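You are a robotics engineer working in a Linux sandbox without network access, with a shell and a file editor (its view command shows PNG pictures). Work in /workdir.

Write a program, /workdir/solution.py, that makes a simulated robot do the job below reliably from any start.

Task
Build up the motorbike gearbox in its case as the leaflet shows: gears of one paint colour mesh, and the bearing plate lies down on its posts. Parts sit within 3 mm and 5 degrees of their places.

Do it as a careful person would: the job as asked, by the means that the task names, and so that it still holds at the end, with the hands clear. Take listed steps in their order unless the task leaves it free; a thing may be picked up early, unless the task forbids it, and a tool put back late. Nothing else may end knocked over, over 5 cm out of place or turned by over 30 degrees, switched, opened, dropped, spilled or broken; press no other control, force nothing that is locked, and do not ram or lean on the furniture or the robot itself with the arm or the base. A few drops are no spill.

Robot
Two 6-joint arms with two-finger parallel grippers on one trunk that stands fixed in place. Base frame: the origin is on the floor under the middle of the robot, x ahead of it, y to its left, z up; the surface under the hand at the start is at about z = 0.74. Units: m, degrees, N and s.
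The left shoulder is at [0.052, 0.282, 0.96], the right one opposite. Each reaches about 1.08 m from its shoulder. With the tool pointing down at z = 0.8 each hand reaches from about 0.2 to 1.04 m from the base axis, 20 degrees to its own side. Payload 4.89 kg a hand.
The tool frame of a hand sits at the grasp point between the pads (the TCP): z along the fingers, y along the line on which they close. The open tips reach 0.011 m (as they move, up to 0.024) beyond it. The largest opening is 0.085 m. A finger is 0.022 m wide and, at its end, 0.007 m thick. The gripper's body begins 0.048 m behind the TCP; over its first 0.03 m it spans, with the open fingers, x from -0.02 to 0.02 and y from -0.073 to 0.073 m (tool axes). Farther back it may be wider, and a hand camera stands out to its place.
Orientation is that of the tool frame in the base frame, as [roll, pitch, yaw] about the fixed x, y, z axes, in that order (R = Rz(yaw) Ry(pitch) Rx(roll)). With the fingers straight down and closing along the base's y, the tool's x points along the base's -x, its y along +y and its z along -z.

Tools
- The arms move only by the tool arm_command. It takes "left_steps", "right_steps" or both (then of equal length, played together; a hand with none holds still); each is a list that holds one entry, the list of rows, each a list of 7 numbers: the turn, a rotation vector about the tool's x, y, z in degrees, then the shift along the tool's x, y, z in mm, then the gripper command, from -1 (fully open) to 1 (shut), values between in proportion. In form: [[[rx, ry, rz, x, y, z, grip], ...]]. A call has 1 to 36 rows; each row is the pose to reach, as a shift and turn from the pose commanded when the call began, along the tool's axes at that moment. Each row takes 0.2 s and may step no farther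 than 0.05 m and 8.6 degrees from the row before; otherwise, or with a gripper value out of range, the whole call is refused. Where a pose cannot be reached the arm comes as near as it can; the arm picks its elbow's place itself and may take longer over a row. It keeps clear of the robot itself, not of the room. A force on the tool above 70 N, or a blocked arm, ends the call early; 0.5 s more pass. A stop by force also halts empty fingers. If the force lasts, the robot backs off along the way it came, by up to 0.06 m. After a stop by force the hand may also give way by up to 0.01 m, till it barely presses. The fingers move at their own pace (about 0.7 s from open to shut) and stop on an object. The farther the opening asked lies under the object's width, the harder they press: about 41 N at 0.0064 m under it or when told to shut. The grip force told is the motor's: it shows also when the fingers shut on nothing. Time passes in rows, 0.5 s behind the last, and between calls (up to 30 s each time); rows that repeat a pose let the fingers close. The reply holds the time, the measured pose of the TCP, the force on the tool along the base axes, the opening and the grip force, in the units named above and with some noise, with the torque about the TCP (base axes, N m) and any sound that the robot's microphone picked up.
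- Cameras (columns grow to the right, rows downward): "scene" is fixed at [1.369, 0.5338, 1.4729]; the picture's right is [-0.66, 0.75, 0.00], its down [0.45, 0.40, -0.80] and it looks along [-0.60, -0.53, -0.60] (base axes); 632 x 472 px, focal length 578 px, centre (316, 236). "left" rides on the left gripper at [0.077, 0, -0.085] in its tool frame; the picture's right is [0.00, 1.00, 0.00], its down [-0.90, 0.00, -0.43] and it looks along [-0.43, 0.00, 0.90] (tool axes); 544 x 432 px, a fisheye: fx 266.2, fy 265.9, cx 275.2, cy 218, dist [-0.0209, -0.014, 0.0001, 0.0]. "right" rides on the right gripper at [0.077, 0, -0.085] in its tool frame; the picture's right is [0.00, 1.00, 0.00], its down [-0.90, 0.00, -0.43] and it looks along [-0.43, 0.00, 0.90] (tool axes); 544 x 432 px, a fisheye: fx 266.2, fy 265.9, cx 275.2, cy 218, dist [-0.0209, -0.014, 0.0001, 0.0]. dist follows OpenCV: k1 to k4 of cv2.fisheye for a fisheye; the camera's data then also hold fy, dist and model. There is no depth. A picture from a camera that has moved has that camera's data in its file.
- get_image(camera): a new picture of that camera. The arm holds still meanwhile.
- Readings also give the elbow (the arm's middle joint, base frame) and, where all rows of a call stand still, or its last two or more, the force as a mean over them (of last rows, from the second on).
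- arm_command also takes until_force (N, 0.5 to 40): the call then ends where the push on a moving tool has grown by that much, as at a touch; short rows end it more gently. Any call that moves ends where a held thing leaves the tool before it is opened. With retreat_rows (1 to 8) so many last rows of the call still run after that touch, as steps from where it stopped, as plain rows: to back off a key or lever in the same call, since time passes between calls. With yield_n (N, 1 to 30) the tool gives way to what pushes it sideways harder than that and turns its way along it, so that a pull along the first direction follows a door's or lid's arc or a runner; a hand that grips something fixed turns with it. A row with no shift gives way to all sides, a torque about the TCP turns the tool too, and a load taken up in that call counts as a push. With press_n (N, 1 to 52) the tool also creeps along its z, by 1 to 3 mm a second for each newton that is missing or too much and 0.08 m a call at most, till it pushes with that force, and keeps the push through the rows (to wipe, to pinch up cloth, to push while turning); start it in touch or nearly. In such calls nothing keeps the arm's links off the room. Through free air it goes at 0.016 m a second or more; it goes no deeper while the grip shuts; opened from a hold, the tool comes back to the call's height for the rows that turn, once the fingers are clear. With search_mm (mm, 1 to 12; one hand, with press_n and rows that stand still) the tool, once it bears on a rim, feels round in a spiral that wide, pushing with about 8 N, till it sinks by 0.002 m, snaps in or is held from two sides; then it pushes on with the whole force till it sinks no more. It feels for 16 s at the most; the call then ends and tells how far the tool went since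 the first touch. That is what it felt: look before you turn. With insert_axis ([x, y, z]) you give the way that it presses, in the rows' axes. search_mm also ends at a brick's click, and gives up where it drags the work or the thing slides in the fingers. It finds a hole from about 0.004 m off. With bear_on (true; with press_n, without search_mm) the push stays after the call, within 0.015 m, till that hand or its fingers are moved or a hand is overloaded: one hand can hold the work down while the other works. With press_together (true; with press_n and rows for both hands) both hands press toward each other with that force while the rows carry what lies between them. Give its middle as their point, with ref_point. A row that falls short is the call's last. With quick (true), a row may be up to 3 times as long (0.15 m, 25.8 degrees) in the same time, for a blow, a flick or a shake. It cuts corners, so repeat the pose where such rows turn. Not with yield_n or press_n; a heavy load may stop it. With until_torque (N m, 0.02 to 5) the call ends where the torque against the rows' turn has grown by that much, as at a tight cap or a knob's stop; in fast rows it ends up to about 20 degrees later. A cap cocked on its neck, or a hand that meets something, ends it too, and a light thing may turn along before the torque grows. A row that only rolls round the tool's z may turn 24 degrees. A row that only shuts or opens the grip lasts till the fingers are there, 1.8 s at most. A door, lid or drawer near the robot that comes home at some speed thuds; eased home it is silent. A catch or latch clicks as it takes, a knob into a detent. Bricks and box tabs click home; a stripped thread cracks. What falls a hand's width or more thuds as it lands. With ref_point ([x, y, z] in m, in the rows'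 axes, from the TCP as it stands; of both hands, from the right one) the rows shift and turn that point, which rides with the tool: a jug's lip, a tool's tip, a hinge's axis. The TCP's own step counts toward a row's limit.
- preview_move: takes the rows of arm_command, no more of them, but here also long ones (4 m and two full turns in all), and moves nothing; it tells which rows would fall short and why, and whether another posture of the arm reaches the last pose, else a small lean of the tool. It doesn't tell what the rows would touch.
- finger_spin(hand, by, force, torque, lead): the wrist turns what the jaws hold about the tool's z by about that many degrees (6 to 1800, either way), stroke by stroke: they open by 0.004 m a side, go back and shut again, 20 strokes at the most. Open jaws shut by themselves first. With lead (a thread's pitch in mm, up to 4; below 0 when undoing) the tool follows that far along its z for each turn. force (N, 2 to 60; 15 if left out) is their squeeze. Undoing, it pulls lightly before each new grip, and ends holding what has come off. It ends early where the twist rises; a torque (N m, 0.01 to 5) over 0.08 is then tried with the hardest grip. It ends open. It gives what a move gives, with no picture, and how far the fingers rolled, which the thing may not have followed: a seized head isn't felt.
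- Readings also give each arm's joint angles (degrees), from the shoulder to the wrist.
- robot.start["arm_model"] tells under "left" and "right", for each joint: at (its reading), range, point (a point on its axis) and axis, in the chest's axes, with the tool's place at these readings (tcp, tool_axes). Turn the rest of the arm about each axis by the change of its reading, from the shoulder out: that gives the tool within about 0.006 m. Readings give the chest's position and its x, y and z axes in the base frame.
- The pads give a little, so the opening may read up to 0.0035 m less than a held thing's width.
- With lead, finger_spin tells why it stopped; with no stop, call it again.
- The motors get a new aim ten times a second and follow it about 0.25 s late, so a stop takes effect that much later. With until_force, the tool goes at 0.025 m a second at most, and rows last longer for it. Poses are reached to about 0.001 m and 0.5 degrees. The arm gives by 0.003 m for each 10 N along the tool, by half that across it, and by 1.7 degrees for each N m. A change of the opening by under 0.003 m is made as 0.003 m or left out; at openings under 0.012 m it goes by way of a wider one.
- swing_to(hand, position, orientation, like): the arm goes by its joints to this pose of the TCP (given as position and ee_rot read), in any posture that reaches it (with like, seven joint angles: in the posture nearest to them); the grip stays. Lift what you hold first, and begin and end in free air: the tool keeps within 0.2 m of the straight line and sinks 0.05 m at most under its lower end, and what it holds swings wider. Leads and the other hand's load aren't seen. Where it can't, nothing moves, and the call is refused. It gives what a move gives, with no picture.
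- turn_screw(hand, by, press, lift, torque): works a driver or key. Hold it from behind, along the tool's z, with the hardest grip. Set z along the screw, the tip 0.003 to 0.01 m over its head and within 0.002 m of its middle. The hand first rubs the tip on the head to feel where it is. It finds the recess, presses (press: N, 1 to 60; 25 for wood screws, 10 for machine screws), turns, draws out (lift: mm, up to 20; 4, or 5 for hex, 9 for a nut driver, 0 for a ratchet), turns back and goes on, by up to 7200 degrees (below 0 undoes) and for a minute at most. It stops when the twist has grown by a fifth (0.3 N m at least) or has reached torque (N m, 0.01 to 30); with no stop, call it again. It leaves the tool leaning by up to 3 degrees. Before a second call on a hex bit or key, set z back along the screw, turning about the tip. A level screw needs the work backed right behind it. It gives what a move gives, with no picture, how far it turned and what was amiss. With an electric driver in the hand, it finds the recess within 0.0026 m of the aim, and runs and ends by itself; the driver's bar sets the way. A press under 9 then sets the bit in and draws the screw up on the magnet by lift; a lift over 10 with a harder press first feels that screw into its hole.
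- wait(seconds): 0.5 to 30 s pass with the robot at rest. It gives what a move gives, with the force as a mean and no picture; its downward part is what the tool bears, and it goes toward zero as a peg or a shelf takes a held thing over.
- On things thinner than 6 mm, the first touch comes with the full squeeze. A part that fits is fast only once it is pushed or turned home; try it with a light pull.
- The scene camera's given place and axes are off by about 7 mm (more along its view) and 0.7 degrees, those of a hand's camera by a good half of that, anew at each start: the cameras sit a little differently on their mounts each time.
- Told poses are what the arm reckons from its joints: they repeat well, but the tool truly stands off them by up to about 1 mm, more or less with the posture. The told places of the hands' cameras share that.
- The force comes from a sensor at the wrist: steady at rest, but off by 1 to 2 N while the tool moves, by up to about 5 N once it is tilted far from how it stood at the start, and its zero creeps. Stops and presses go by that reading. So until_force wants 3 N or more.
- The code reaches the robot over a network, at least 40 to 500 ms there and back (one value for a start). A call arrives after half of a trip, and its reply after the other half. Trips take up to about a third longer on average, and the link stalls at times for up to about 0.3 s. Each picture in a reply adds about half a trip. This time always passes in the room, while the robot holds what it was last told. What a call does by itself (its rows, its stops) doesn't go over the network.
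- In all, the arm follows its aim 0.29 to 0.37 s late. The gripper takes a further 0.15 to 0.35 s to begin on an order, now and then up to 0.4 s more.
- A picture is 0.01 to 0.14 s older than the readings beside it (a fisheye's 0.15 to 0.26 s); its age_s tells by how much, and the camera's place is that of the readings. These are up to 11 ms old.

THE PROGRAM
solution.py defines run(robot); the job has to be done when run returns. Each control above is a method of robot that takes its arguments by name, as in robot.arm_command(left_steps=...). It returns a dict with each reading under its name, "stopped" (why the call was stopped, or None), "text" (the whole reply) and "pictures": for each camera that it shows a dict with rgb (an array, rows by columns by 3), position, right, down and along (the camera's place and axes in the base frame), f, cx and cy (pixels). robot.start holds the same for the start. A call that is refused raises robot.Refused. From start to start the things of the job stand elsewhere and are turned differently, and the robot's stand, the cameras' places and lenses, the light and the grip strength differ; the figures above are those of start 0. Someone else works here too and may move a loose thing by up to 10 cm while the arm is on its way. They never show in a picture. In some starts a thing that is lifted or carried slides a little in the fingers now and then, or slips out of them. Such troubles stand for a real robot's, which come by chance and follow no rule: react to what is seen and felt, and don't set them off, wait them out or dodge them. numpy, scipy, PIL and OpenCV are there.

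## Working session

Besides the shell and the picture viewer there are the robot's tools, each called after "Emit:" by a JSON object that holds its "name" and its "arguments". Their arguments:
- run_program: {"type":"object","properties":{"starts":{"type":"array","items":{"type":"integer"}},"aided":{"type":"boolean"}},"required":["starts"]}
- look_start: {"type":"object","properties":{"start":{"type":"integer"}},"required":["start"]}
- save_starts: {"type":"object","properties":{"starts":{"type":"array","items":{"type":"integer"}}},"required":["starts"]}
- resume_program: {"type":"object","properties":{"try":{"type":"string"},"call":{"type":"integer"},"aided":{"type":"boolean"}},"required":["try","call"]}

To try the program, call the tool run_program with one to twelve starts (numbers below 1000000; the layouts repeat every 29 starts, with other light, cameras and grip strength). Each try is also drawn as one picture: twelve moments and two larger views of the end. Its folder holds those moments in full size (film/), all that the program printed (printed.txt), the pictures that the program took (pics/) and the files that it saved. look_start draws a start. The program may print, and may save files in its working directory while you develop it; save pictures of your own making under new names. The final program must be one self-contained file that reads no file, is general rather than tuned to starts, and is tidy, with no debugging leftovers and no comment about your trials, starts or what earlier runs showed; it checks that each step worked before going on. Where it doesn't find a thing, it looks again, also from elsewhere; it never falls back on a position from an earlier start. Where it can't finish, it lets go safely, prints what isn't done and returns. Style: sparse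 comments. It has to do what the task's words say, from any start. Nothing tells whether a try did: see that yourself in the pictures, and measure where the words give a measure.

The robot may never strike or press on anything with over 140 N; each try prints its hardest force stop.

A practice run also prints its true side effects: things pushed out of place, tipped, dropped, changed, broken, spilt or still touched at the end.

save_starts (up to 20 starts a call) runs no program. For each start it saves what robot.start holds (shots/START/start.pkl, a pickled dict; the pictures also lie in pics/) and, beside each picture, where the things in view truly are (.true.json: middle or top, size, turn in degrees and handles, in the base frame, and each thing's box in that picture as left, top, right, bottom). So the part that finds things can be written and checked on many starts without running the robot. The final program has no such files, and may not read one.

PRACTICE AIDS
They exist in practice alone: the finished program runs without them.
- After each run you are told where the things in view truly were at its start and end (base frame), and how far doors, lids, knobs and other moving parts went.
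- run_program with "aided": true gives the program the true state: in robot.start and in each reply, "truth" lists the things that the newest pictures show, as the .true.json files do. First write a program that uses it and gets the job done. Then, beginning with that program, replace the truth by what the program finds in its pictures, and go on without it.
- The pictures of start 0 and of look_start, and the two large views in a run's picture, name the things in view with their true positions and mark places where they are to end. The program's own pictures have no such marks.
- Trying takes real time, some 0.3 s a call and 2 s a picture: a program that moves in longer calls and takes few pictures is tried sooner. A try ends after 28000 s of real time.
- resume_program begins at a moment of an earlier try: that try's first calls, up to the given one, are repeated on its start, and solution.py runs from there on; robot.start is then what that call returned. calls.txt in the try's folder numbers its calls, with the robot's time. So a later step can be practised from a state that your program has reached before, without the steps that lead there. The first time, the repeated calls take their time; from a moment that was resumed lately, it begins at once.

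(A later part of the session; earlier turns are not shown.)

```bash
cd /workdir && cat src/p1_view.py src/p2_arm.py
```

```text
"""Builds up the motorbike gearbox in its case, in the order of the leaflet."""
import heapq

import cv2
import numpy as np
from scipy import ndimage
from scipy.optimize import least_squares, minimize
from scipy.spatial.transform import Rotation

MM = 1e-3
UP = np.array([0.0, 0.0, 1.0])
HANDS = ('left', 'right')
TABLE = 0.74
OPEN, SPREAD, TIPS, PALM = 0.085, 0.012, 0.0243, 0.0455
CAMERA = np.array([0.077, 0.0, -0.085])
TRIES = ((0, 0), (2, 0), (-2, 0), (0, 1.5), (0, -1.5), (4, 0), (-4, 0), (6, 0), (-6, 0))

HOLE_ROW = np.array([-84.0, -52.0, -6.0, 35.0, 84.0]) * MM
HOLE_TOP = np.array([96.0, 31.5, 31.5, 31.5, 96.0]) * MM
HOLE_RADIUS = np.array([5.0, 6.0, 6.0, 6.0, 5.0]) * MM
BORE = 7 * MM
SURVEY = ((0.38, 0.22, 0, 0), (0.62, 0.08, 0, 0), (0.84, 0.14, 0, 10), (0.8, 0.36, -150, 0), (0.55, 0.45, -90, 0))
SHAFT_TOP, OVER = TABLE + 0.11, TABLE + 0.152
LEAFLET_HALF, LEAFLET_TOP, LEAFLET_HEEL = 0.21, np.array([-0.15, 0.0, 0.263]), np.array([-0.195, 0.0, 0.0])


def unit(v):
    return v / np.linalg.norm(v, axis=-1, keepdims=True)


def heading(angle):
    """Level unit vectors at these angles (degrees)."""
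    a = np.radians(angle)
    return np.stack([np.cos(a), np.sin(a), np.zeros_like(a)], -1)


def bearing(v):
    return np.degrees(np.arctan2(v[..., 1], v[..., 0]))


def wrap(angle, period=360.0):
    return (angle + period / 2) % period - period / 2


def at_height(p, z):
    return np.array([p[0], p[1], z])


def apart(p, q):
    """Level distance."""
    d = np.asarray(p)[..., :2] - np.asarray(q)[..., :2]
    return np.hypot(d[..., 0], d[..., 1])


def ramp(x, low, high):
    return np.clip((x - low) / (high - low), 0, 1)


def around(n):
    return heading(np.arange(n) * 360.0 / n)


class View:
    """A picture with its camera, and its colours measured against those of the bench."""

    def __init__(self, picture, tint=None):
        self.picture = picture
        self.fisheye = picture.get('model') == 'fisheye'
        self.focal = np.array([picture['f'], picture.get('fy', picture['f'])])
        self.middle = np.array([picture['cx'], picture['cy']])
        u, _, v = np.linalg.svd(np.array([picture[k] for k in ('right', 'down', 'along')]).T)
        self.told_axes, self.told_place = u @ v, np.array(picture['position'], float)
        self.remount(np.zeros(6))

        rgb = np.asarray(picture['rgb'], np.float32)
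        self.grey, (self.r, self.g, self.b) = rgb.mean(2), cv2.split(rgb)
        self.clear = self.free_of_fingers(rgb.shape[:2])
        log = np.log(cv2.GaussianBlur(rgb, (0, 0), 0.7) + 4)
        red, blue, light = log[..., 0] - log[..., 1], log[..., 2] - log[..., 1], log.mean(2)
        lit = (self.clear > 0) & (light > np.percentile(light, 90) - 0.8)
        self.tint, level = self.bench_colour(red[lit], blue[lit], light[lit], tint)
        red, blue, self.light = red - self.tint[0] + 0.14, blue - self.tint[1] - 0.26, light - level
        off = np.hypot((red - 0.135) / 0.075, (blue + 0.255) / 0.135)
        self.bench = ramp(off, 1.35, 0.85) * ramp(self.light, -1.25, -0.9)
        self.plain = ramp(np.hypot(red / 0.09, (blue + 0.01) / 0.13), 1.4, 0.8)
        self.paper = self.plain * ramp(self.light, -0.9, -0.4)
        self.green = ramp(red, -0.06, -0.16) * ramp(blue, 0.12, 0.02)
        self.yellow = ramp(blue, -0.42, -0.62) * ramp(abs(red - 0.2), 0.25, 0.15)
        self.red = ramp(red, 0.3, 0.7) * ramp(blue, -0.4, -0.2)
        self.blue = ramp(blue - red, 0.3, 0.7)
        self.steel = np.maximum(ramp(blue - red, -0.28, -0.13), ramp(self.light, -0.65, -1.1))
        self.steel *= np.maximum(ramp(red, -0.1, -0.04), ramp(red + blue, -0.16, -0.06)) * (1 - self.blue)

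    @staticmethod
    def bench_colour(red, blue, light, tint):
        """The bench is the warmest of the colours that fill much of the picture."""
        if tint is None:
            count, rs, bs = np.histogram2d(red, blue, (60, 60), ((-0.2, 0.4), (-0.8, 0.4)))
            count = ndimage.gaussian_filter(count, 1.5)
            peaks = np.argwhere((count == ndimage.maximum_filter(count, 7)) & (count > 0.15 * count.max()))
            tint = max(((rs[i], bs[j]) for i, j in peaks), key=lambda t: t[0] - t[1])
        level = np.median(light)
        for _ in range(2):
            near = (abs(red - tint[0]) < 0.06) & (abs(blue - tint[1]) < 0.11)
            if near.sum() > 2000:
                tint, level = (np.median(red[near]), np.median(blue[near])), np.median(light[near])
        return (float(tint[0]), float(tint[1])), float(level)

    def free_of_fingers(self, shape):
        mask = np.ones(shape, np.float32)
        if self.fisheye:
            mask[:] = 0
            cv2.circle(mask, (shape[1] // 2, shape[0] // 2), 262, 1.0, -1)
            half = np.array([(0, 432), (-272, 432), (-272, 330), (-205, 305), (-155, 298), (-118, 244),
                             (-74, 244), (-68, 290), (-76, 345), (-60, 356), (0, 356)])
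            for side in (1, -1):
                cv2.fillPoly(mask, [np.int32(half * (side, 1) + (shape[1] // 2, 0))], 0.0)
        return mask

    def remount(self, mount):
        """mount: the camera's shift (mm) and turn (degrees) from where it is told to be."""
        self.place = self.told_place + self.told_axes @ mount[:3] * MM
        self.axes = self.told_axes @ Rotation.from_rotvec(mount[3:], degrees=True).as_matrix()
        return self

    def bend(self, angle):
        k, a = self.picture['dist'], angle * angle
        return 1 + a * (k[0] + a * (k[1] + a * (k[2] + a * k[3])))

    def pixel(self, points):
        q = (np.asarray(points) - self.place) @ self.axes
        if self.fisheye:
            r = np.hypot(q[..., 0], q[..., 1]) + 1e-12
            angle = np.minimum(np.arctan2(r, q[..., 2]), 1.5)
            scale = angle * self.bend(angle) / r
        else:
            scale = 1 / np.maximum(q[..., 2], 1e-3)
        return q[..., :2] * scale[..., None] * self.focal + self.middle

    def ray(self, pixels):
        q = (np.asarray(pixels, float) - self.middle) / self.focal
        r = np.hypot(q[..., 0], q[..., 1]) + 1e-12
        angle = np.arctan(r)
        if self.fisheye:
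            for _ in range(8):
                angle = r / self.bend(angle)
        d = np.concatenate([q * (np.sin(angle) / r)[..., None], np.cos(angle)[..., None]], -1)
        return d @ self.axes.T

    def onto(self, pixels, z):
        d = self.ray(pixels)
        return self.place + d * ((z - self.place[2]) / d[..., 2])[..., None]

    def read(self, points, *layers):
        """The named layers where these points show; zero outside the picture."""
        uv = self.pixel(points).astype(np.float32)
        shape, count = uv.shape[:-1], uv.size // 2
        uv = np.resize(uv, (count // 1000 + 1, 1000, 2))
        values = [cv2.remap(np.asarray(getattr(self, name), np.float32), uv, None, cv2.INTER_LINEAR)
                  .ravel()[:count].reshape(shape) for name in layers]
        return values[0] if len(values) == 1 else values

    def colour(self, points):
        return np.stack(self.read(points, 'r', 'g', 'b'), -1)

    def grain(self, point):
        """The width of a pixel at a point."""
        return np.linalg.norm(point - self.place) / self.focal[0]

    def mask_leaflets(self, stands):
        ends = LEAFLET_HALF * heading([90, 90, -90, -90, 90])
        for stand in stands:
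            for depth in (LEAFLET_TOP, LEAFLET_HEEL):
                corners = turned(ends + np.outer([0, 1, 1, 0, 0], depth), stand[2]) + at_height(stand, TABLE)
                rim = np.linspace(corners[:-1], corners[1:], 30, axis=1).reshape(-1, 3)
                cv2.fillPoly(self.clear, [np.int32(self.pixel(rim))], 0.0)
        return self


class Trouble(Exception):
    pass


class Slipped(Trouble):
    pass


def make_pose(point, yaw, lean=0.0):
    """The fingers point down, then tip toward the yaw by the lean; they always close on a level line."""
    point, yaw, lean = np.asarray(point, float), np.asarray(yaw, float), np.asarray(lean, float)
    return np.stack(np.broadcast_arrays(point[..., 0], point[..., 1], point[..., 2], yaw, lean), -1)


def tool_axes(pose):
    lean = np.radians(pose[..., 4:5])
    y = heading(pose[..., 3] + 90)
    z = heading(pose[..., 3]) * np.sin(lean) - UP * np.cos(lean)
    return np.stack([np.cross(y, z), y, z], -1)


def shifted(pose, shift):
    moved = np.array(pose, float)
    moved[..., :3] += shift
    return moved


def backed(pose, distance):
    return shifted(pose, -np.asarray(distance)[..., None] * tool_axes(pose)[..., 2])


def between(start, goal, step, turn):
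    change = goal - start
    count = int(max(np.linalg.norm(change[:3]) / step, np.hypot(*change[3:]) / turn)) + 1
    return start + change * np.arange(1, count + 1)[:, None] / count


def tip_reach(gap):
    """How far the finger tips reach beyond the TCP at this opening."""
    return np.sqrt(0.0572 ** 2 - ((gap - 0.012) / 2) ** 2) - 0.033


def hand_balls(gap):
    """The gripper as balls (x, y, z, radius) in the tool frame; the first 24 are the pads."""
    half, tip = gap / 2 / MM, tip_reach(gap) / MM
    pairs = [(x, half + 6, tip - z, 6) for x in (-6, 0, 6) for z in (5, 14, 23, 32)]
    pairs += [(x, half + y, tip - z, 11) for x in (-8, 8) for y, z in ((13, 44), (21, 58), (20, 74))]
    pairs += [(x, 47 + half * 0.28, z, 15) for x in (-6, 6) for z in (-62, -82)]
    pairs += [(0, 16, -68, 21), (0, 22, -96, 26), (54, 8, -112, 16), (83, 9, -100, 22), (-42, 9, -102, 20)]
    return np.array([(x, side * y, z, r) for x, y, z, r in pairs for side in (1, -1)]) * MM


def pinch(point, yaw, lean, gap, aside):
    """Poses that bring the edge of the finger tips to a point, so far aside from that edge's middle."""
    poses = make_pose(point, yaw, lean)
    return shifted(backed(poses, tip_reach(gap)), -tool_axes(poses)[..., 0] * np.asarray(aside)[..., None])


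class Hold:
    """How a part sits in the fingers."""

    def __init__(self, part, pose, gap):
        axes, balls = tool_axes(pose), part.balls()
        self.part, self.pose, self.gap, self.angle = part, pose, gap, bearing(part.axis)
        self.centre = (part.centre - pose[:3]) @ axes * (1, 0, 1)
        self.axis = unit(part.axis @ axes * (1, 0, 1))
        self.balls = np.c_[(balls[:, :3] - pose[:3]) @ axes, balls[:, 3]]
        self.upright_lean = pose[4] + 90 * np.sign(part.axis @ heading(pose[3])) * part.lying

    def poses(self, centre, yaw, lean):
        """Poses that bring the part's centre to a point."""
        poses = make_pose(centre, yaw, lean)
        return shifted(poses, -tool_axes(poses) @ self.centre)

    def placed(self, pose):
        """The part's centre and axis in a pose."""
        return pose[:3] + tool_axes(pose) @ self.centre, np.round(tool_axes(pose) @ self.axis, 9)


class Hand:
    """One arm: its readings, its shape in a given pose, and its plain moves."""

    def __init__(self, robot, name, readings):
        self.robot, self.name, self.readings = robot, name, readings
        self.side = 1 if name == 'left' else -1
        self.base = np.add(readings['chest position'], robot.start['arm_model'][name]['point'][0])
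        self.rest = make_pose((0.42, 0.56 * self.side, TABLE + 0.4), 0)
        self.grip, self.hold = -1.0, None
        self.mount, self.tint, self.case = np.zeros(6), None, None

    def reading(self, key):
        return np.array(self.readings[f'{self.name}_{key}'], float)

    @property
    def position(self):
        return self.reading('position')

    @property
    def axes(self):
        return Rotation.from_euler('xyz', self.reading('ee_rot'), degrees=True).as_matrix()

    @property
    def gap(self):
        return float(self.reading('finger_gap'))

    @property
    def pose(self):
        _, y, z = self.axes.T
        yaw = bearing(y) - 90
        return self.unwound(make_pose(self.position, yaw, np.degrees(np.arctan2(z @ heading(yaw), -z[2]))))

    def swing(self, wrist):
        """The bearing of the plane in which the arm folds."""
        offset = np.arcsin(0.134 / np.maximum(apart(wrist, self.base), 0.135))
        return bearing(wrist - self.base) + self.side * np.degrees(offset)

    def unwound(self, pose):
        """The same pose, its yaw counted the way that the wrist can turn."""
        pose, swing = np.array(pose, float), self.swing(backed(pose, 0.242)[..., :3])
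        pose[..., 3] = swing + wrap(pose[..., 3] - swing)
        return pose

    def shape(self, poses, slack):
        """Whether the poses can be reached, and the arm in them as balls (centres, radii)."""
        x, _, z = np.moveaxis(tool_axes(poses), -1, 0)
        wrist = poses[:, :3] - 0.242 * z
        swing = self.swing(wrist)
        out, across = heading(swing), heading(swing + 90)
        inward, link = -self.side * across, unit(np.cross(z, across))
        knuckle = wrist - 0.1 * link - 0.134 * inward
        ahead, above = ((knuckle - self.base) * out).sum(1), knuckle[:, 2] - self.base[2]
        span = np.hypot(ahead, above)
        rise = np.arctan2(above, ahead) + np.arccos(np.minimum((0.425 ** 2 + span ** 2 - 0.392 ** 2) / (0.85 * span), 1))
        elbow = self.base + 0.425 * (out * np.cos(rise)[:, None] + UP * np.sin(rise)[:, None])
        roll = np.degrees(np.arctan2((np.cross(link, x) * z).sum(1), -(x * link).sum(1)))
        roll = wrap(roll - poses[:, 3] + swing) + poses[:, 3] - swing
        tilt = np.degrees(np.arctan2((z * out).sum(1), -z[:, 2]))
        reached = ((span < 0.812 + 0.003 * slack) & (span > 0.22) & (abs(roll) < 166 + 3 * slack)
                   & (abs((z * across).sum(1)) < 0.93) & (tilt > -55) & (wrist[:, 0] > 0.26)
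                   & (np.minimum(wrist[:, 1] * self.side, poses[:, 1] * self.side) > -0.34))
        balls = [(self.base + (elbow - self.base) * t + 0.138 * inward, 0.05) for t in np.linspace(0.45, 1, 8)]
        balls += [(elbow + t * inward, 0.058) for t in (0.02, 0.06, 0.1, 0.15)]
        balls += [(elbow + (knuckle - elbow) * t + 0.007 * inward, 0.041) for t in np.linspace(0.1, 1, 12)]
        balls += [(knuckle + t * inward, 0.043) for t in (-0.015, 0.045, 0.09, 0.14)]
        balls += [(wrist - 0.05 * link, 0.041)] + [(wrist + t * z, 0.041) for t in (-0.025, 0.02, 0.06, 0.1)]
        return reached, np.stack([p for p, _ in balls], 1), np.array([r for _, r in balls])

    def send(self, rows, **options):
        reply = self.robot.arm_command(**{f'{self.name}_steps': [rows]}, **options)
        self.readings.update(reply)
        if self.hold and abs(self.gap - self.hold.gap) > 3 * MM:
            part, self.hold = self.hold.part, None
            part.last_seen = self.position
            raise Slipped(f'the {part.name} slipped out of the fingers')
        return reply['stopped']

    def follow(self, poses, **options):
        """Runs through poses that lie a row apart; tells why it was stopped, if it was."""
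        for first in range(0, len(poses), 22):
            part, axes = np.array(poses[first:first + 22]), self.axes
            turns = Rotation.from_matrix(axes.T @ tool_axes(part)).as_rotvec(degrees=True)
            shifts = (part[:, :3] - self.position) @ axes / MM
            stopped = self.send(np.c_[turns, shifts, np.full(len(part), self.grip)].tolist(), **options)
            if stopped:
                return stopped
        return None

    def move(self, *goals, step=0.04):
        """Straight lines through free air, with a halt at each goal."""
        poses, start = [], self.pose
        for goal in goals:
            poses += [*between(start, goal, step, 7.0), goal, goal]
            start = goal
        stopped = self.follow(poses[:-1])
        if stopped or np.linalg.norm(self.position - start[:3]) > 0.008:
            raise Trouble(f'the {self.name} arm fell short of its aim ({stopped or "out of reach"})')

    def settle(self, goal, tolerance=0.3 * MM):
        for _ in range(4):
            pose = self.pose
            if np.linalg.norm(pose[:3] - goal[:3]) < tolerance and abs(pose[3:] - goal[3:]).max() < 0.25:
                break
            self.move(goal)

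    def probe(self, *goals, force=5.0):
        """Creeps through the goals; tells whether it met something."""
        legs = [between(start, goal, 5 * MM, 3.0) for start, goal in zip((self.pose, *goals), goals)]
        return bool(self.follow(np.vstack(legs), until_force=force))

    def press(self, force, rows, **options):
        """Pushes along the fingers, eases off, and tells the pose that it came to."""
        self.send([[0.0] * 6 + [self.grip]] * rows, press_n=force, **options)
        pose = self.pose
        self.send([[0.0] * 5 + [-0.3 * force, self.grip]] * 2)
        return pose

    def release(self, width):
        self.hold = None
        self.set_gap(width + 10 * MM)

    def set_gap(self, gap):
        self.grip = float(np.clip(1 - gap / 0.0425, -1, 1))
        self.send([[0.0] * 6 + [self.grip]])

    def look(self):
        view = View(self.robot.get_image(camera=self.name)['pictures'][self.name], self.tint)
        return view.remount(self.mount)
```

```bash
cd /workdir && cat src/p3_chart.py
```

```text
class Chart:
    """A grid on the bench, onto which several pictures are laid at chosen heights."""

    def __init__(self, views, low, high, step):
        self.views, self.step, self.known = views, step, {}
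        x, y = np.meshgrid(*(np.arange(low[k], high[k], step) for k in (0, 1)), indexing='ij')
        self.points = np.float32(np.stack([x, y, np.full_like(x, TABLE)], -1))

    def stack(self, height, *layers):
        """For 'clear' and each layer, its values by picture and cell."""
        seen = np.array([view.read(self.points + height * UP, 'clear', *layers) for view in self.views])
        seen[:, 1:] *= seen[:, :1]
        return seen.swapaxes(0, 1)

    def mean(self, height, *layers):
        if (height, layers) not in self.known:
            points = self.points + height * UP
            sums = np.zeros((len(layers) + 1, *points.shape[:2]))
            for view in self.views:
                clear, *values = view.read(points, 'clear', *layers)
                weight = clear / ((points - view.place) ** 2).sum(-1) ** 2
                sums += [weight] + [weight * value for value in values]
            self.known[height, layers] = sums[1:] / (sums[0] + 0.3)
        return self.known[height, layers]

    def sweep(self, terms, angles=(0,)):
        """Best score of a turning pattern, and its turn. terms: (map, points of the pattern, weight)."""
        reach = int(max(apart(points, (0, 0)).max() for _, points, _ in terms) / self.step) + 2
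        best, turn = np.full(self.points.shape[:2], -9.0), np.zeros(self.points.shape[:2])
        for angle in angles:
            score = 0
            for values, points, weight in terms:
                cells = np.int32(np.round(turned(points, angle)[:, :2] / self.step)) + reach
                kernel = np.zeros((2 * reach + 1,) * 2, np.float32)
                np.add.at(kernel, tuple(cells.T), weight / len(points))
                score = score + cv2.filter2D(np.float32(values), -1, kernel, borderType=cv2.BORDER_CONSTANT)
            turn[score > best] = angle
            best = np.maximum(best, score)
        return best, turn

    def peaks(self, score, turn, least, spacing):
        """(score, place, turn) of the local bests, the best first."""
        size = int(spacing / self.step) * 2 + 1
        cells = map(tuple, np.argwhere((score > least) & (score == ndimage.maximum_filter(score, size))))
        return sorted(((score[c], np.float64(self.points[c]), turn[c]) for c in cells), key=lambda p: -p[0])


def patch(xs, ys, zs=0.0):
    return np.stack(np.meshgrid(xs, ys, zs), -1).reshape(-1, 3)


def turned(points, angle):
    return points @ np.array([heading(angle), heading(angle + 90), UP])


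def climb(score, start, steps):
    """The nearest best of a score, sought in steps of about this size."""
    simplex = np.vstack([np.zeros(len(steps)), np.eye(len(steps))])
    found = minimize(lambda x: -score(start + x * steps), simplex[0], method='Nelder-Mead',
                     options={'initial_simplex': simplex, 'xatol': 0.03, 'fatol': 1e-3})
    return start + found.x * steps, -found.fun


def leaflet_fit(views, stand, inset):
    """How well the edges of a leaflet's stand (x, y, facing) show as paper against the bench."""
    t, edges = np.linspace(0.05, 0.95, 12)[:, None], []
    for side in heading([90, -90]):
        end = LEAFLET_HALF * side
        edges += [(end + t * LEAFLET_TOP, side), (end + t * LEAFLET_HEEL, side), (end * t, heading(0)),
                  (end * t + LEAFLET_TOP, unit(LEAFLET_TOP)), (end * t + LEAFLET_HEEL, heading(180))]
    inner, outer = (turned(np.vstack([p + way * inset * out for p, out in edges]), stand[2]) + at_height(stand, TABLE)
                    for way in (-1, 1))
    shown = sum(np.prod(v.read(inner, 'paper', 'clear') + v.read(outer, 'bench', 'clear'), 0) for v in views)
    return np.sqrt(shown + 0.1).mean() - np.sqrt(0.1)


def find_leaflets(views, work):
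    """The leaflets on their stands, which face the work."""
    chart = Chart(views, (0.1, -1.15), (1.4, 1.15), 0.01)
    across, depth, terms = np.arange(-0.2, 0.201, 0.01), np.arange(-0.18, 0, 0.01), []
    for height in (0.0, 0.08, 0.16, 0.24):
        clear, bench, paper = chart.stack(height, 'bench', 'paper')
        free, x = bench.max(0), height * LEAFLET_TOP[0] / LEAFLET_TOP[2]
        solid = paper.sum(0) / (clear.sum(0) + 0.2) - free
        if height:
            terms += [(solid, patch([x], across), 0.25), (free, patch([x + 0.02], across), 0.1)]
        else:
            terms += [(solid, patch(depth, [-0.2, 0.2]), 0.5), (solid, patch([-0.185, -0.01], across), 0.5),
                      (free, patch(depth, [-0.225, 0.225]), 0.5), (free, patch([-0.21, 0.015], across), 0.5)]
    stands = []
    for _, place, facing in chart.peaks(*chart.sweep(terms, np.arange(-180, 180, 3)), 1.45, 0.12):
        stand = np.array([*place[:2], facing])
        if (work - place) @ heading(facing) < LEAFLET_HEEL[0] / 2:
            stand += (*turned(LEAFLET_HEEL, facing)[:2], 180)
        if all(apart(stand, other) > 0.38 for other in stands):
            for inset in (0.012, 0.003):
                stand, fit = climb(lambda s: leaflet_fit(views, s, inset), stand, np.array([1, 1, 200]) * inset)
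            if fit > 0.3:
                stands.append(stand)
    return stands


def hole_map(view, centre, radius, reach, step=0.5 * MM):
    """How much each place within reach looks like a dark hole in a level face, and the places' offsets."""
    cells, rim = int(reach / step), int((radius + 2 * MM) / step)
    line = np.arange(-cells - rim, cells + rim + 1) * step
    offsets = patch(line, line).reshape(len(line), len(line), 3)
    distance = apart(offsets[cells:-cells, cells:-cells], (0, 0))
    pattern, mask = np.float32(np.clip((distance - radius) / MM, -1, 1)), np.float32(distance < radius + 2 * MM)
    match = cv2.matchTemplate(view.read(centre + offsets, 'grey'), pattern, cv2.TM_CCOEFF_NORMED, mask=mask)
    offsets = offsets[rim:-rim, rim:-rim]
    return np.clip(np.nan_to_num(match), 0, 1) * view.read(centre + offsets, 'clear'), offsets


def trace_ring(view, centre, radius, face=1, band=1.6 * MM):
    """Follows the round edge of a level face that lies outside (1) or inside (-1) it: centre, radius, scatter."""
    spokes, t = around(48), np.arange(-band, band * 1.01, band / 16)
    basis, weight = np.c_[spokes[:, :2], np.ones(48)], np.ones(48)
    for _ in range(3):
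        points = centre + spokes[:, None] * (radius + face * t)[:, None]
        colour, clear = view.colour(points), view.read(points, 'clear').min(1) + 1e-3
        unlike = np.linalg.norm(colour - np.median(colour[:, -5:], (0, 1)), axis=-1)
        fall = -ndimage.gaussian_filter1d(unlike, 3, order=1, mode='nearest')
        fall = np.maximum(fall - 0.5 * fall.max(1, keepdims=True), 0) + 1e-9
        edge = face * (fall * t).sum(1) / fall.sum(1)
        for _ in range(5):
            fit = np.linalg.lstsq(basis * (weight * clear)[:, None], edge * weight * clear, rcond=None)[0]
            miss = edge - basis @ fit
            weight = 1 / np.hypot(1, miss / (0.15 * MM))
        centre, radius = centre + (fit[0], fit[1], 0), radius + fit[2]
    return centre, radius, np.median(abs(miss)) + (clear.mean() < 0.6)


def find_hole(view, centre, radius, reach):
    match, offsets = hole_map(view, centre, radius, reach)
    best = np.unravel_index(match.argmax(), match.shape)
    if match[best] > 0.7:
        centre, found, scatter = trace_ring(view, centre + offsets[best], radius)
        if scatter < 0.22 * MM and abs(found - radius) < 1.2 * MM:
            return centre
    return None


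class Case:
    """The case, by its five holes: post, drum's bearing, input bearing, output bearing, post."""

    def __init__(self, middle, angle):
        self.middle, self.angle = at_height(middle, TABLE), angle
        self.holes = self.place(np.c_[HOLE_ROW, np.zeros(5), HOLE_TOP])

    def place(self, points):
        return self.middle + turned(np.array(points), self.angle)

    def local(self, points):
        return turned(points - self.middle, -self.angle)

    def holds(self, points):
        return (abs(self.local(points)[..., :2] - (0.004, 0)) < (0.104, 0.052)).all(-1)

    def floors(self, point):
        """The heights over the bench at which something may stand there."""
        beyond = (abs(self.local(point)[:2] - (0.004, 0)) - (0.112, 0.066)).max()
        return [12 * MM] if self.holds(point) else [6 * MM] * int(beyond < 0.004) + [0.0] * int(beyond > -0.002)

    def blocks(self):
        corners = self.place([(-0.097, -0.049, 0), (0.105, -0.049, 0), (0.105, 0.049, 0), (-0.097, 0.049, 0)])
        walls = [block(corners[k - 1], corners[k], 2 * MM, TABLE + 0.026) for k in range(4)]
        return walls + [block(hole, hole, radius * MM, hole[2]) for hole, radius in zip(self.holes, (10, 17, 17, 17, 10))]

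    def match(self, view, reach):
        """How well the holes show together in a picture, and how far from where they should."""
        maps = [hole_map(view, hole, radius, reach) for hole, radius in zip(self.holes, HOLE_RADIUS)]
        match = sum(cv2.blur(ndimage.maximum_filter(m, 9), (5, 5)) ** 2 for m, _ in maps)
        best = np.unravel_index(match.argmax(), match.shape)
        return match[best], maps[0][1][best]


def find_case(views):
    chart = Chart(views, (0.25, -0.7), (1.2, 0.7), 0.004)
    green, grey, free = *chart.mean(0.006, 'green'), *chart.mean(0.02, 'plain'), chart.stack(0, 'bench')[1].max(0)
    along, across = np.arange(-0.096, 0.097, 0.004), np.arange(-0.04, 0.041, 0.004)
    terms = [(green, patch(along, [-0.057, -0.053, 0.053, 0.057]), 1.0), (grey, patch(along[1:-1], across), 0.5),
             (free, np.r_[patch(along, [-0.068, 0.068]), patch([-0.108, 0.108], across)], 0.5),
             (free, np.r_[patch(along, [-0.052, 0.052]), patch([-0.092, 0.092], across)], -0.5)]
    found = []
    for _, place, angle in chart.peaks(*chart.sweep(terms, np.arange(0, 180, 2)), 0.8, 0.1)[:2]:
        for case in (Case(place, angle), Case(place, angle + 180)):
            matches, shifts = zip(*sorted((case.match(view, 0.028) for view in views), key=lambda m: -m[0])[:3])
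            found.append((np.mean(matches), Case(place + np.median(shifts, 0), case.angle)))
    match, case = max(found, key=lambda f: f[0], default=(0, None))
    return case if match > 2.6 else None


def calibrate(views, case, mount):
    """Finds one camera's mount together with the case, from the holes as that camera shows them."""
    state, count = np.r_[mount, case.middle[:2] / MM, case.angle, 0], 0
    leeway = np.array([4, 4, 4, 0.5, 0.5, 0.5, 1e4, 1e4, 1e4, 0.5])

    def holes(state):
        for view in views:
            view.remount(state[:6])
        return Case(state[6:8] * MM, state[8]).holes + state[9] * MM * UP

    def misses(state):
        where = holes(state)
        off = [(view.pixel(where[k]) - pixel) / 0.3 for view, k, pixel in seen]
        return np.concatenate(off + [state / leeway])

    for reach in (0.025, 0.004):
        where, seen = holes(state), []
        for view in views:
            match, shift = Case(state[6:8] * MM, state[8]).match(view, reach)
            for k in range(5 if match > 1.8 else 0):
                centre = find_hole(view, where[k] + shift, HOLE_RADIUS[k], 0.003)
                if centre is not None and unit(view.place - centre)[2] > 0.7:
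                    seen.append((view, k, view.pixel(centre)))
        fit = least_squares(misses, state, loss='soft_l1')
        state, count = fit.x, int((abs(fit.fun[:-10]) < 3).sum()) // 2
    holes(state)
    return state[:6], Case(state[6:8] * MM, state[8]), count
```

```bash
cd /workdir && cat src/p4_parts.py
```

```text
def best_views(views, points):
    """The nearest of the pictures that show these points, and not from too low."""
    middle = points.mean(0)
    views = [v for v in views if v.read(points, 'clear').mean() > 0.9 and unit(v.place - middle)[2] > 0.45]
    views.sort(key=lambda v: v.grain(middle))
    return [v for v in views[:5] if v.grain(middle) < 1.5 * views[0].grain(middle)]


class Part:
    """A loose part. Its axis points from its foot to its head; hole and seat tell where the foot goes."""
    bite, offsets, push, teeth = 3.5 * MM, (), 12, 0
    lying = long = tight = False

    def __init__(self, name, hole, seat, width, height):
        self.name, self.hole = name, hole
        self.seat, self.width, self.height = TABLE + seat * MM, width * MM, height * MM
        self.centre, self.axis, self.last_seen, self.fitted = None, UP, None, False
        self.mouth, self.hints, self.misleads = SHAFT_TOP, [], []

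    def sightings(self, chart, case, vacant):
        """(likeness, centre, axis) of all that looks like this part in a vacant place, the best first."""
        found = [self.examine(chart.views, *guess) for guess in self.guesses(chart, case, vacant)]
        found = [(like * ramp(apart(centre, case.middle), 1.0, 0.35), centre, axis) for like, centre, axis in found]
        return sorted((f for f in found if f[0] > 0.25), key=lambda f: -f[0])

    def inspect(self, views, case):
        """(likeness, centre, axis) from close by."""
        return self.examine(views, self.centre, self.axis)

    def axis_in(self, case):
        return UP

    def place_in(self, case):
        """Where its centre belongs."""
        return at_height(case.holes[self.hole], self.seat + self.height / 2)

    def block(self):
        return block(self.centre, self.centre, self.width / 2, self.centre[2] + self.height / 2)

    def yaws(self):
        return np.arange(0, 360, 10)

    def pinches(self, leans, offsets):
        yaw, lean, offset = patch(self.yaws(), leans, offsets).T
        point = self.centre + (self.bite - self.height / 2) * UP
        return pinch(point + heading(yaw) * offset[:, None], yaw, lean, self.width, 7 * MM * np.clip(lean / 20, -1, 1))

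    def grasps(self):
        """Groups of poses in which the pads close on it, the handiest first."""
        yield self.pinches(0, 0)
        for lean in range(0, 55, 5):
            yield self.pinches((lean, -lean), (0, *self.offsets))

    def seatings(self, hold, case):
        """Poses in which it sits in its place, the handiest first."""
        yaws = case.angle + np.array([0, 180, 10, 190, -10, 170] if abs(hold.upright_lean) < 2 else [])
        return hold.poses(self.place_in(case), yaws, 0)

    def slide(self, view, centre, axis):
        """How far from this centre it shows in the fingers."""
        return np.zeros(3)

    def touches(self):
        """Over which holes the finger tips bear on it once it is fitted, and at which opening."""
        return [(self.hole, 0.0)]


class Ring(Part):
    """A gear or a collar, known by its colour, how far out that reaches, and its teeth."""

    def __init__(self, name, hole, seat, width, height, paint, painted, teeth):
        super().__init__(name, hole, seat, width, height)
        self.paint, self.painted, self.teeth = paint, painted * MM, teeth

    def guesses(self, chart, case, vacant):
        paint, bench = chart.mean(0.012, self.paint, 'bench')
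        terms = [(paint, around(36) * (self.painted - 2 * MM), 1.0), (paint, around(36) * (self.painted + 3 * MM), -0.7),
                 (bench, around(36) * (self.width / 2 + 8 * MM), 0.3)]
        score, turn = chart.sweep(terms)
        return [(place + (self.height / 2 + case.floors(place)[0]) * UP, UP)
                for _, place, _ in chart.peaks(score * vacant, turn, 0.55, 0.012)[:6]]

    def balls(self):
        return np.c_[self.centre + around(12) * (self.width - self.height) / 2, np.full(12, self.height / 2)]

    def slide(self, view, centre, axis):
        top = centre + self.height / 2 * UP
        bore = find_hole(view, top, BORE, 8 * MM)
        return np.zeros(3) if bore is None else bore - top

    def touches(self):
        return [(self.hole, 0.018)]

    def toothing(self, view, top):
        """The waves round the pitch circle: those of the teeth, and the strongest other count's."""
        ring = view.read(top + around(256) * (max(self.width, 0.034) / 2 - 1.6 * MM), 'light')
        waves = np.fft.rfft(ring) / 128
        return waves[self.teeth], np.delete(abs(waves), self.teeth)[12:40].max()

    def examine(self, views, centre, axis):
        top, spokes = centre + self.height / 2 * UP, around(36)
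        views = best_views(views, top + spokes * self.width / 2)
        if not views:
            return 0, centre, axis
        matches, offsets = zip(*(hole_map(v, top, BORE, 5 * MM) for v in views))
        top = top + offsets[0].reshape(-1, 3)[sum(matches).argmax()]
        bores = [trace_ring(v, top, BORE) for v in views]
        top = np.median([c for c, radius, scatter in bores if abs(radius - BORE) < MM and scatter < 0.3 * MM] or [top], 0)
        radii = np.arange(8 * MM, self.width / 2 + 8 * MM, 0.25 * MM)
        layers = np.array([v.read(top + spokes[:, None] * radii[:, None], self.paint, 'bench', 'green', 'light') for v in views])
        paint, bench, green, light = layers.mean((0, 2))
        edge = np.argmax(np.append(paint[4:-1] < 0.5 * paint[:8].max(), True)) + 4
        excess = radii[edge] - self.painted
        if self.paint == 'blue' and bench[-1] > 0.9:
            excess = (excess + radii[np.argmax(bench > 0.5)] - self.width / 2) / 2
        likeness = np.exp(-(excess / (1.3 * MM + 0.03 * self.painted)) ** 2) * ramp(bench[-1] + green[-1], 0.15, 0.5)
        likeness *= ramp(paint[max(edge - 12, 2)] - paint[min(edge + 16, len(radii) - 1)], 0.35, 0.65)
        if views[0].grain(top) < 0.8 * MM:
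            own, other = np.mean([np.abs(self.toothing(v, top)) for v in views], 0)
            likeness *= ramp(own / other, 0.7, 1.2) if self.teeth else ramp(other, 0.09, 0.06)
        elif self.paint == 'yellow':
            likeness *= ramp((light[4] - light[-1] + 0.15) * (1 if self.teeth else -1), -0.35, 0.1)
        return likeness, top - self.height / 2 * UP, UP


class Rod(Part):
    """A shaft, the drum or a dowel: round steps (length, width), known by their outline and shade."""

    def __init__(self, name, hole, seat, steps, width, bite, shade):
        super().__init__(name, hole, seat, width, sum(length for length, _ in steps))
        self.levels = np.cumsum([0] + [length for length, _ in steps]) * MM - self.height / 2
        self.radii, self.shade = np.array([0] + [across / 2 for _, across in steps] + [0]) * MM, shade
        self.bite, self.mouth, self.long = bite * MM, TABLE + HOLE_TOP[hole], len(steps) > 1
        if not self.long:
            self.offsets, self.push, self.tight = (6 * MM, -6 * MM), 50, True

    @property
    def lying(self):
        return self.axis[2] < 0.5

    def block(self):
        if not self.lying:
            return super().block()
        ends = self.line(self.centre, self.axis, -0.45, 0.45)
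        return block(ends[0], ends[-1], self.width / 2, self.centre[2] + self.radii.max())

    def balls(self):
        along = np.linspace(-1, 1, 13) * (self.height / 2 - self.radii[1])
        radii = np.minimum(self.radii[np.searchsorted(self.levels, along)], self.height / 2 - abs(along))
        return np.c_[self.centre + np.outer(along, self.axis), radii]

    def grasps(self):
        """A lying one is taken with the hand leaning over its head, so that a quarter turn stands it up."""
        if not self.lying:
            yield from super().grasps()
            return
        point = self.centre + self.axis * 7 * MM - UP * min(self.width / 2 - 1.5 * MM, 10 * MM)
        for lean in (55, 50, 60, 45, 40, 35, 65, 0, 10, 20, 30):
            yield pinch(point, bearing(self.axis) + np.array([0, 180]), np.array([-lean, lean]), self.width,
                        np.array([-11, 11]) * MM * min(lean / 20, 1))

    def seatings(self, hold, case):
        if not self.long:
            return super().seatings(hold, case)
        turns = sorted(np.arange(0, 360, 15), key=lambda turn: abs(wrap(turn, 180)))
        return hold.poses(self.place_in(case), case.angle + np.array(turns), hold.upright_lean)

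    def guesses(self, chart, case, vacant):
        tip, both, standing, lying = self.radii[1], np.array([-1, 1]), [], []
        vacant = vacant * (ndimage.uniform_filter(chart.mean(0.012, 'plain', 'bench')[1], int(0.06 / chart.step)) > 0.15)
        cuts = ((0.101, 'plain'), (0.101, 'steel')) if self.long else ((0.012, 'steel'), (0.024, 'steel'))
        cut = np.mean([chart.mean(*c)[0] for c in cuts], 0)
        score, turn = chart.sweep([(cut, around(12) * tip / 2, 1), (cut, around(36) * (tip + 5 * MM), -1)])
        for _, place, _ in chart.peaks(score * vacant, turn, 0.15, 0.008)[:50]:
            floors = (0.0, 6 * MM) if 'shaft' in self.name else case.floors(place)
            standing += [(place + (self.height / 2 + floor) * UP, UP) for floor in floors]
        steel, = chart.mean(0.015 if self.width > 0.02 else 0.006, 'steel')
        along = np.outer(both, self.height / 2 - np.arange(3, 13) * MM).ravel()
        score, turn = chart.sweep([(steel, patch(along, both * tip / 2), 1), (steel, patch(along, both * (tip + 4 * MM)), -0.7),
                                   (steel, patch(both * (self.height / 2 + 4 * MM), 0), -0.3)], np.arange(0, 180, 5))
        for _, place, angle in chart.peaks(score * vacant, turn, 0.4, 0.012)[:10]:
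            lying.append((place + (self.width / 4 + self.radii.max() / 2 + case.floors(place)[0]) * UP, heading(angle)))
        guesses = []
        for group, count in ((standing, 8), (lying, 3)):
            guesses += sorted(group, key=lambda g: -self.likeness(chart.views, *g, 2 * MM))[:count]
        return guesses + [(centre, -axis) for centre, axis in guesses if not axis[2] and self.long]

    def inspect(self, views, case):
        ways = (1, -1) if self.lying and self.long else (1,)
        return max((self.examine(views, self.centre, way * self.axis) for way in ways), key=lambda found: found[0])

    def line(self, centre, axis, start, end):
        return centre + np.outer(np.linspace(start, end, 13) * self.height, axis)

    def likeness(self, views, centre, axis, play=0.0):
        views = best_views(views, self.line(centre, axis, -0.5, 0.5))
        if not views:
            return 0
        shifts, found = np.unique(patch([-play, 0, play], [-play, 0, play]), axis=0), []
        ends = centre + np.outer([1] if axis[2] else [1, -1], axis) * (self.height / 2 - 7 * MM * (1 - axis[2]))
        beside = np.outer([1, -1], np.cross(axis, UP)) * 11 * MM
        for view in views:
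            strength = edge_strength(view, *self.outline(view, centre, axis), shifts).max()
            steel = view.read(ends[:, None] + around(8) * 2.5 * MM, 'steel').mean(1)
            steel *= 1 - view.read(ends[:, None] + beside, 'steel').mean(1) * (1 - axis[2])
            shade = np.median(view.read(self.line(centre, axis, -0.3, 0.3), 'light')) - 0.4 * (1 - axis[2])
            found.append((strength, steel.min(), shade))
        strength, steel, shade = np.median(found, 0)
        return strength * ramp(steel, 0.15, 0.6) * np.interp(shade, self.shade, (0, 1, 1, 0))

    def outline(self, view, centre, axis):
        """Points of the outline as this camera sees it, and the way out at each."""
        sight = centre - view.place
        side = unit(np.cross(axis, sight) + 1e-9)
        away, arc, rows = np.cross(side, axis), heading(np.linspace(20, 160, 7))[:, :2], []
        for k, level in enumerate(self.levels):
            radius, end = self.radii[k:k + 2].max(), np.sign(self.radii[k] - self.radii[k + 1]) * axis
            if abs(self.radii[k] - self.radii[k + 1]) > 2 * MM:
                far = away * -np.sign((sight + level * axis) @ end)
                rows += [(level * axis + radius * out, np.cross(axis, out), out + end) for out in arc @ (side, far)]
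            if k:
                back = min(self.radii[k] / (sight @ away), 0.7)
                flanks = [way * np.sqrt(1 - back ** 2) * side - back * away for way in (1, -1)]
                count = int(np.sqrt((level - self.levels[k - 1]) / MM)) + 2
                rows += [(t * axis + self.radii[k] * out, axis, out)
                         for t in np.linspace(self.levels[k - 1], level, count)[1:-1] for out in flanks]
        points, along, out = np.array(rows).swapaxes(0, 1)
        normal = unit(np.cross(along, points + sight))
        return centre + points, normal * np.sign((normal * out).sum(1, keepdims=True))

    def align(self, views, centre, axis, ways, reach, swivel):
        """Shifts it along two ways, and swivels it between them, till its outline lies on the pictures' edges."""
        grid = patch(np.linspace(-1, 1, 9), np.linspace(-1, 1, 9))[:, :2] @ ways
        for scale in (1, 0.35, 0.12):
            trials = []
            for angle in np.unique(np.linspace(-1, 1, 7) * swivel * scale):
                trial, shifts = Rotation.from_rotvec(np.cross(*ways) * angle, degrees=True).apply(axis), grid * reach * scale
                edge = np.mean([edge_strength(v, *self.outline(v, centre, trial), shifts) for v in views], 0)
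                trials.append((edge.max(), centre + shifts[edge.argmax()], trial))
            strength, centre, axis = max(trials, key=lambda t: t[0])
        return strength, centre, axis

    def examine(self, views, centre, axis):
        views = best_views(views, self.line(centre, axis, -0.5, 0.5))
        if views:
            _, centre, axis = self.align(views, centre, axis, heading([0, 90]), 4 * MM, 0 if axis[2] else 8)
        return self.likeness(views, centre, axis), centre, axis


def edge_strength(view, points, out, shifts):
    """For each shift of an outline, how much the colours on its two sides differ (0 to 1)."""
    insets = np.array([0.6, 1.6])[:, None, None, None] * max(view.grain(points[0]), 0.8 * MM)
    points = points + shifts[:, None]
    inner, outer = np.log(view.colour(np.array([points - insets * out, points + insets * out])) + 12)
    clear = view.read(points[len(shifts) // 2], 'clear')
    return (np.tanh(np.linalg.norm(inner - outer, axis=-1) / 0.6) * clear).mean(0).sum(1) / (clear.sum() + 0.1)


class Plate(Part):
    """The bearing plate; its axis runs along the row of its holes."""
    bite, offsets, push, long = 2.5 * MM, (0.02, -0.02, 0.04, -0.04), 20, True

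    def place_in(self, case):
        return at_height(case.middle, self.seat + self.height / 2)

    def axis_in(self, case):
        return heading(case.angle)

    def block(self):
        ends = self.holes(self.centre, self.axis)
        return block(ends[0], ends[-1], 0.022, ends[0, 2])

    def balls(self):
        grid = patch(np.linspace(-0.091, 0.091, 16), (-0.015, 0, 0.015))
        return np.c_[self.centre + turned(grid, bearing(self.axis)), np.full(len(grid), self.height / 2)]

    def yaws(self):
        return bearing(self.axis) + np.array([0, 180])

    def seatings(self, hold, case):
        yaws = [hold.pose[3] + case.angle - hold.angle] if abs(hold.upright_lean) < 2 else []
        return hold.poses(self.place_in(case), yaws, 0)

    def slide(self, view, centre, axis):
        holes = self.holes(centre, axis)
        found = [find_hole(view, hole, radius, 8 * MM) for hole, radius in zip(holes, HOLE_RADIUS)]
        return np.median([f - hole for f, hole in zip(found, holes) if f is not None] or [np.zeros(3)], 0)

    def touches(self):
        return [(0, 0.018), (4, 0.018)]

    def holes(self, centre, axis):
        return centre + np.outer(HOLE_ROW, axis) + self.height / 2 * UP

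    def guesses(self, chart, case, vacant):
        plain, bench = chart.mean(0.012, 'plain', 'bench')
        along, across = np.linspace(-0.09, 0.09, 30), np.linspace(-0.015, 0.015, 6)
        terms = [(plain, patch(along, [-0.016, 0.016]), 0.3), (bench, patch(along, [-0.026, 0.026]), 0.3),
                 (plain, patch([-0.093, 0.093], across), 0.2), (bench, patch([-0.101, 0.101], across), 0.2)]
        score, turn = chart.sweep(terms, np.arange(0, 180, 3))
        peaks = chart.peaks(score * vacant, turn, 0.6, 0.05)[:3]
        return [(place + self.height / 2 * UP, way * heading(angle)) for _, place, angle in peaks for way in (1, -1)]

    def examine(self, views, centre, axis, reach=6 * MM):
        rows, places = [], []
        for row, hole, radius in zip(HOLE_ROW, self.holes(centre, axis), HOLE_RADIUS):
            found = [find_hole(v, hole, radius, reach) for v in best_views(views, hole + around(8) * radius)]
            found = [f for f in found if f is not None]
            if found:
                rows.append(row)
                places.append(np.median(found, 0))
        if len(rows) < 3:
            return 0, centre, axis
        axis = unit(np.polyfit(rows, places, 1)[0] * (1, 1, 0))
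        middles = np.array(places) - np.outer(rows, axis)
        scatter = apart(middles, middles.mean(0)).max()
        return len(rows) / 5 * ramp(scatter, 3 * MM, MM), at_height(middles.mean(0), centre[2]), axis


def parts_in_order():
    shaft = [(20, 11), (3, 19), (58, 13.4), (17, 11)]
    parts = [Rod('input shaft', 2, 12, shaft, 13.4, 52, (-1.25, -1.0, 0.2, 0.4)),
             Rod('output shaft', 3, 12, shaft, 13.4, 52, (-4, -3, -1.2, -0.95))]
    pairs = [('white', 'plain', (3, 59, 28.3, 35), (2, 28, 13.0, 15)), ('yellow', 'yellow', (3, 54, 20.5, 31), (2, 34, 12.5, 19)),
             ('red', 'red', (3, 49, 17.5, 28), (2, 39, 13.7, 22)), ('blue', 'blue', (2, 45.5, 16.9, 26), (3, 42, 15.3, 24))]
    for level, (colour, paint, *gears) in enumerate(pairs):
        parts += [Ring(f'{colour} {"input" if hole == 2 else "output"} gear', hole, 37 + 12 * level, width, 12, paint, painted, teeth)
                  for hole, width, painted, teeth in gears]
    parts += [Ring('thrust collar', hole, 85, 24, 10, 'yellow', 11.8, 0) for hole in (2, 3)]
    parts += [Rod('case dowel', hole, 84, [(26, 10)], 10, 16, (-4, -3, -0.85, -0.6)) for hole in (0, 4)]
    parts += [Rod('selector drum', 1, 12, [(22, 11), (60, 29.5), (16, 11)], 29.5, 68, (-1.8, -1.4, 0.1, 0.4))]
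    return parts + [Plate('bearing plate', None, 96, 40, 10)]
```

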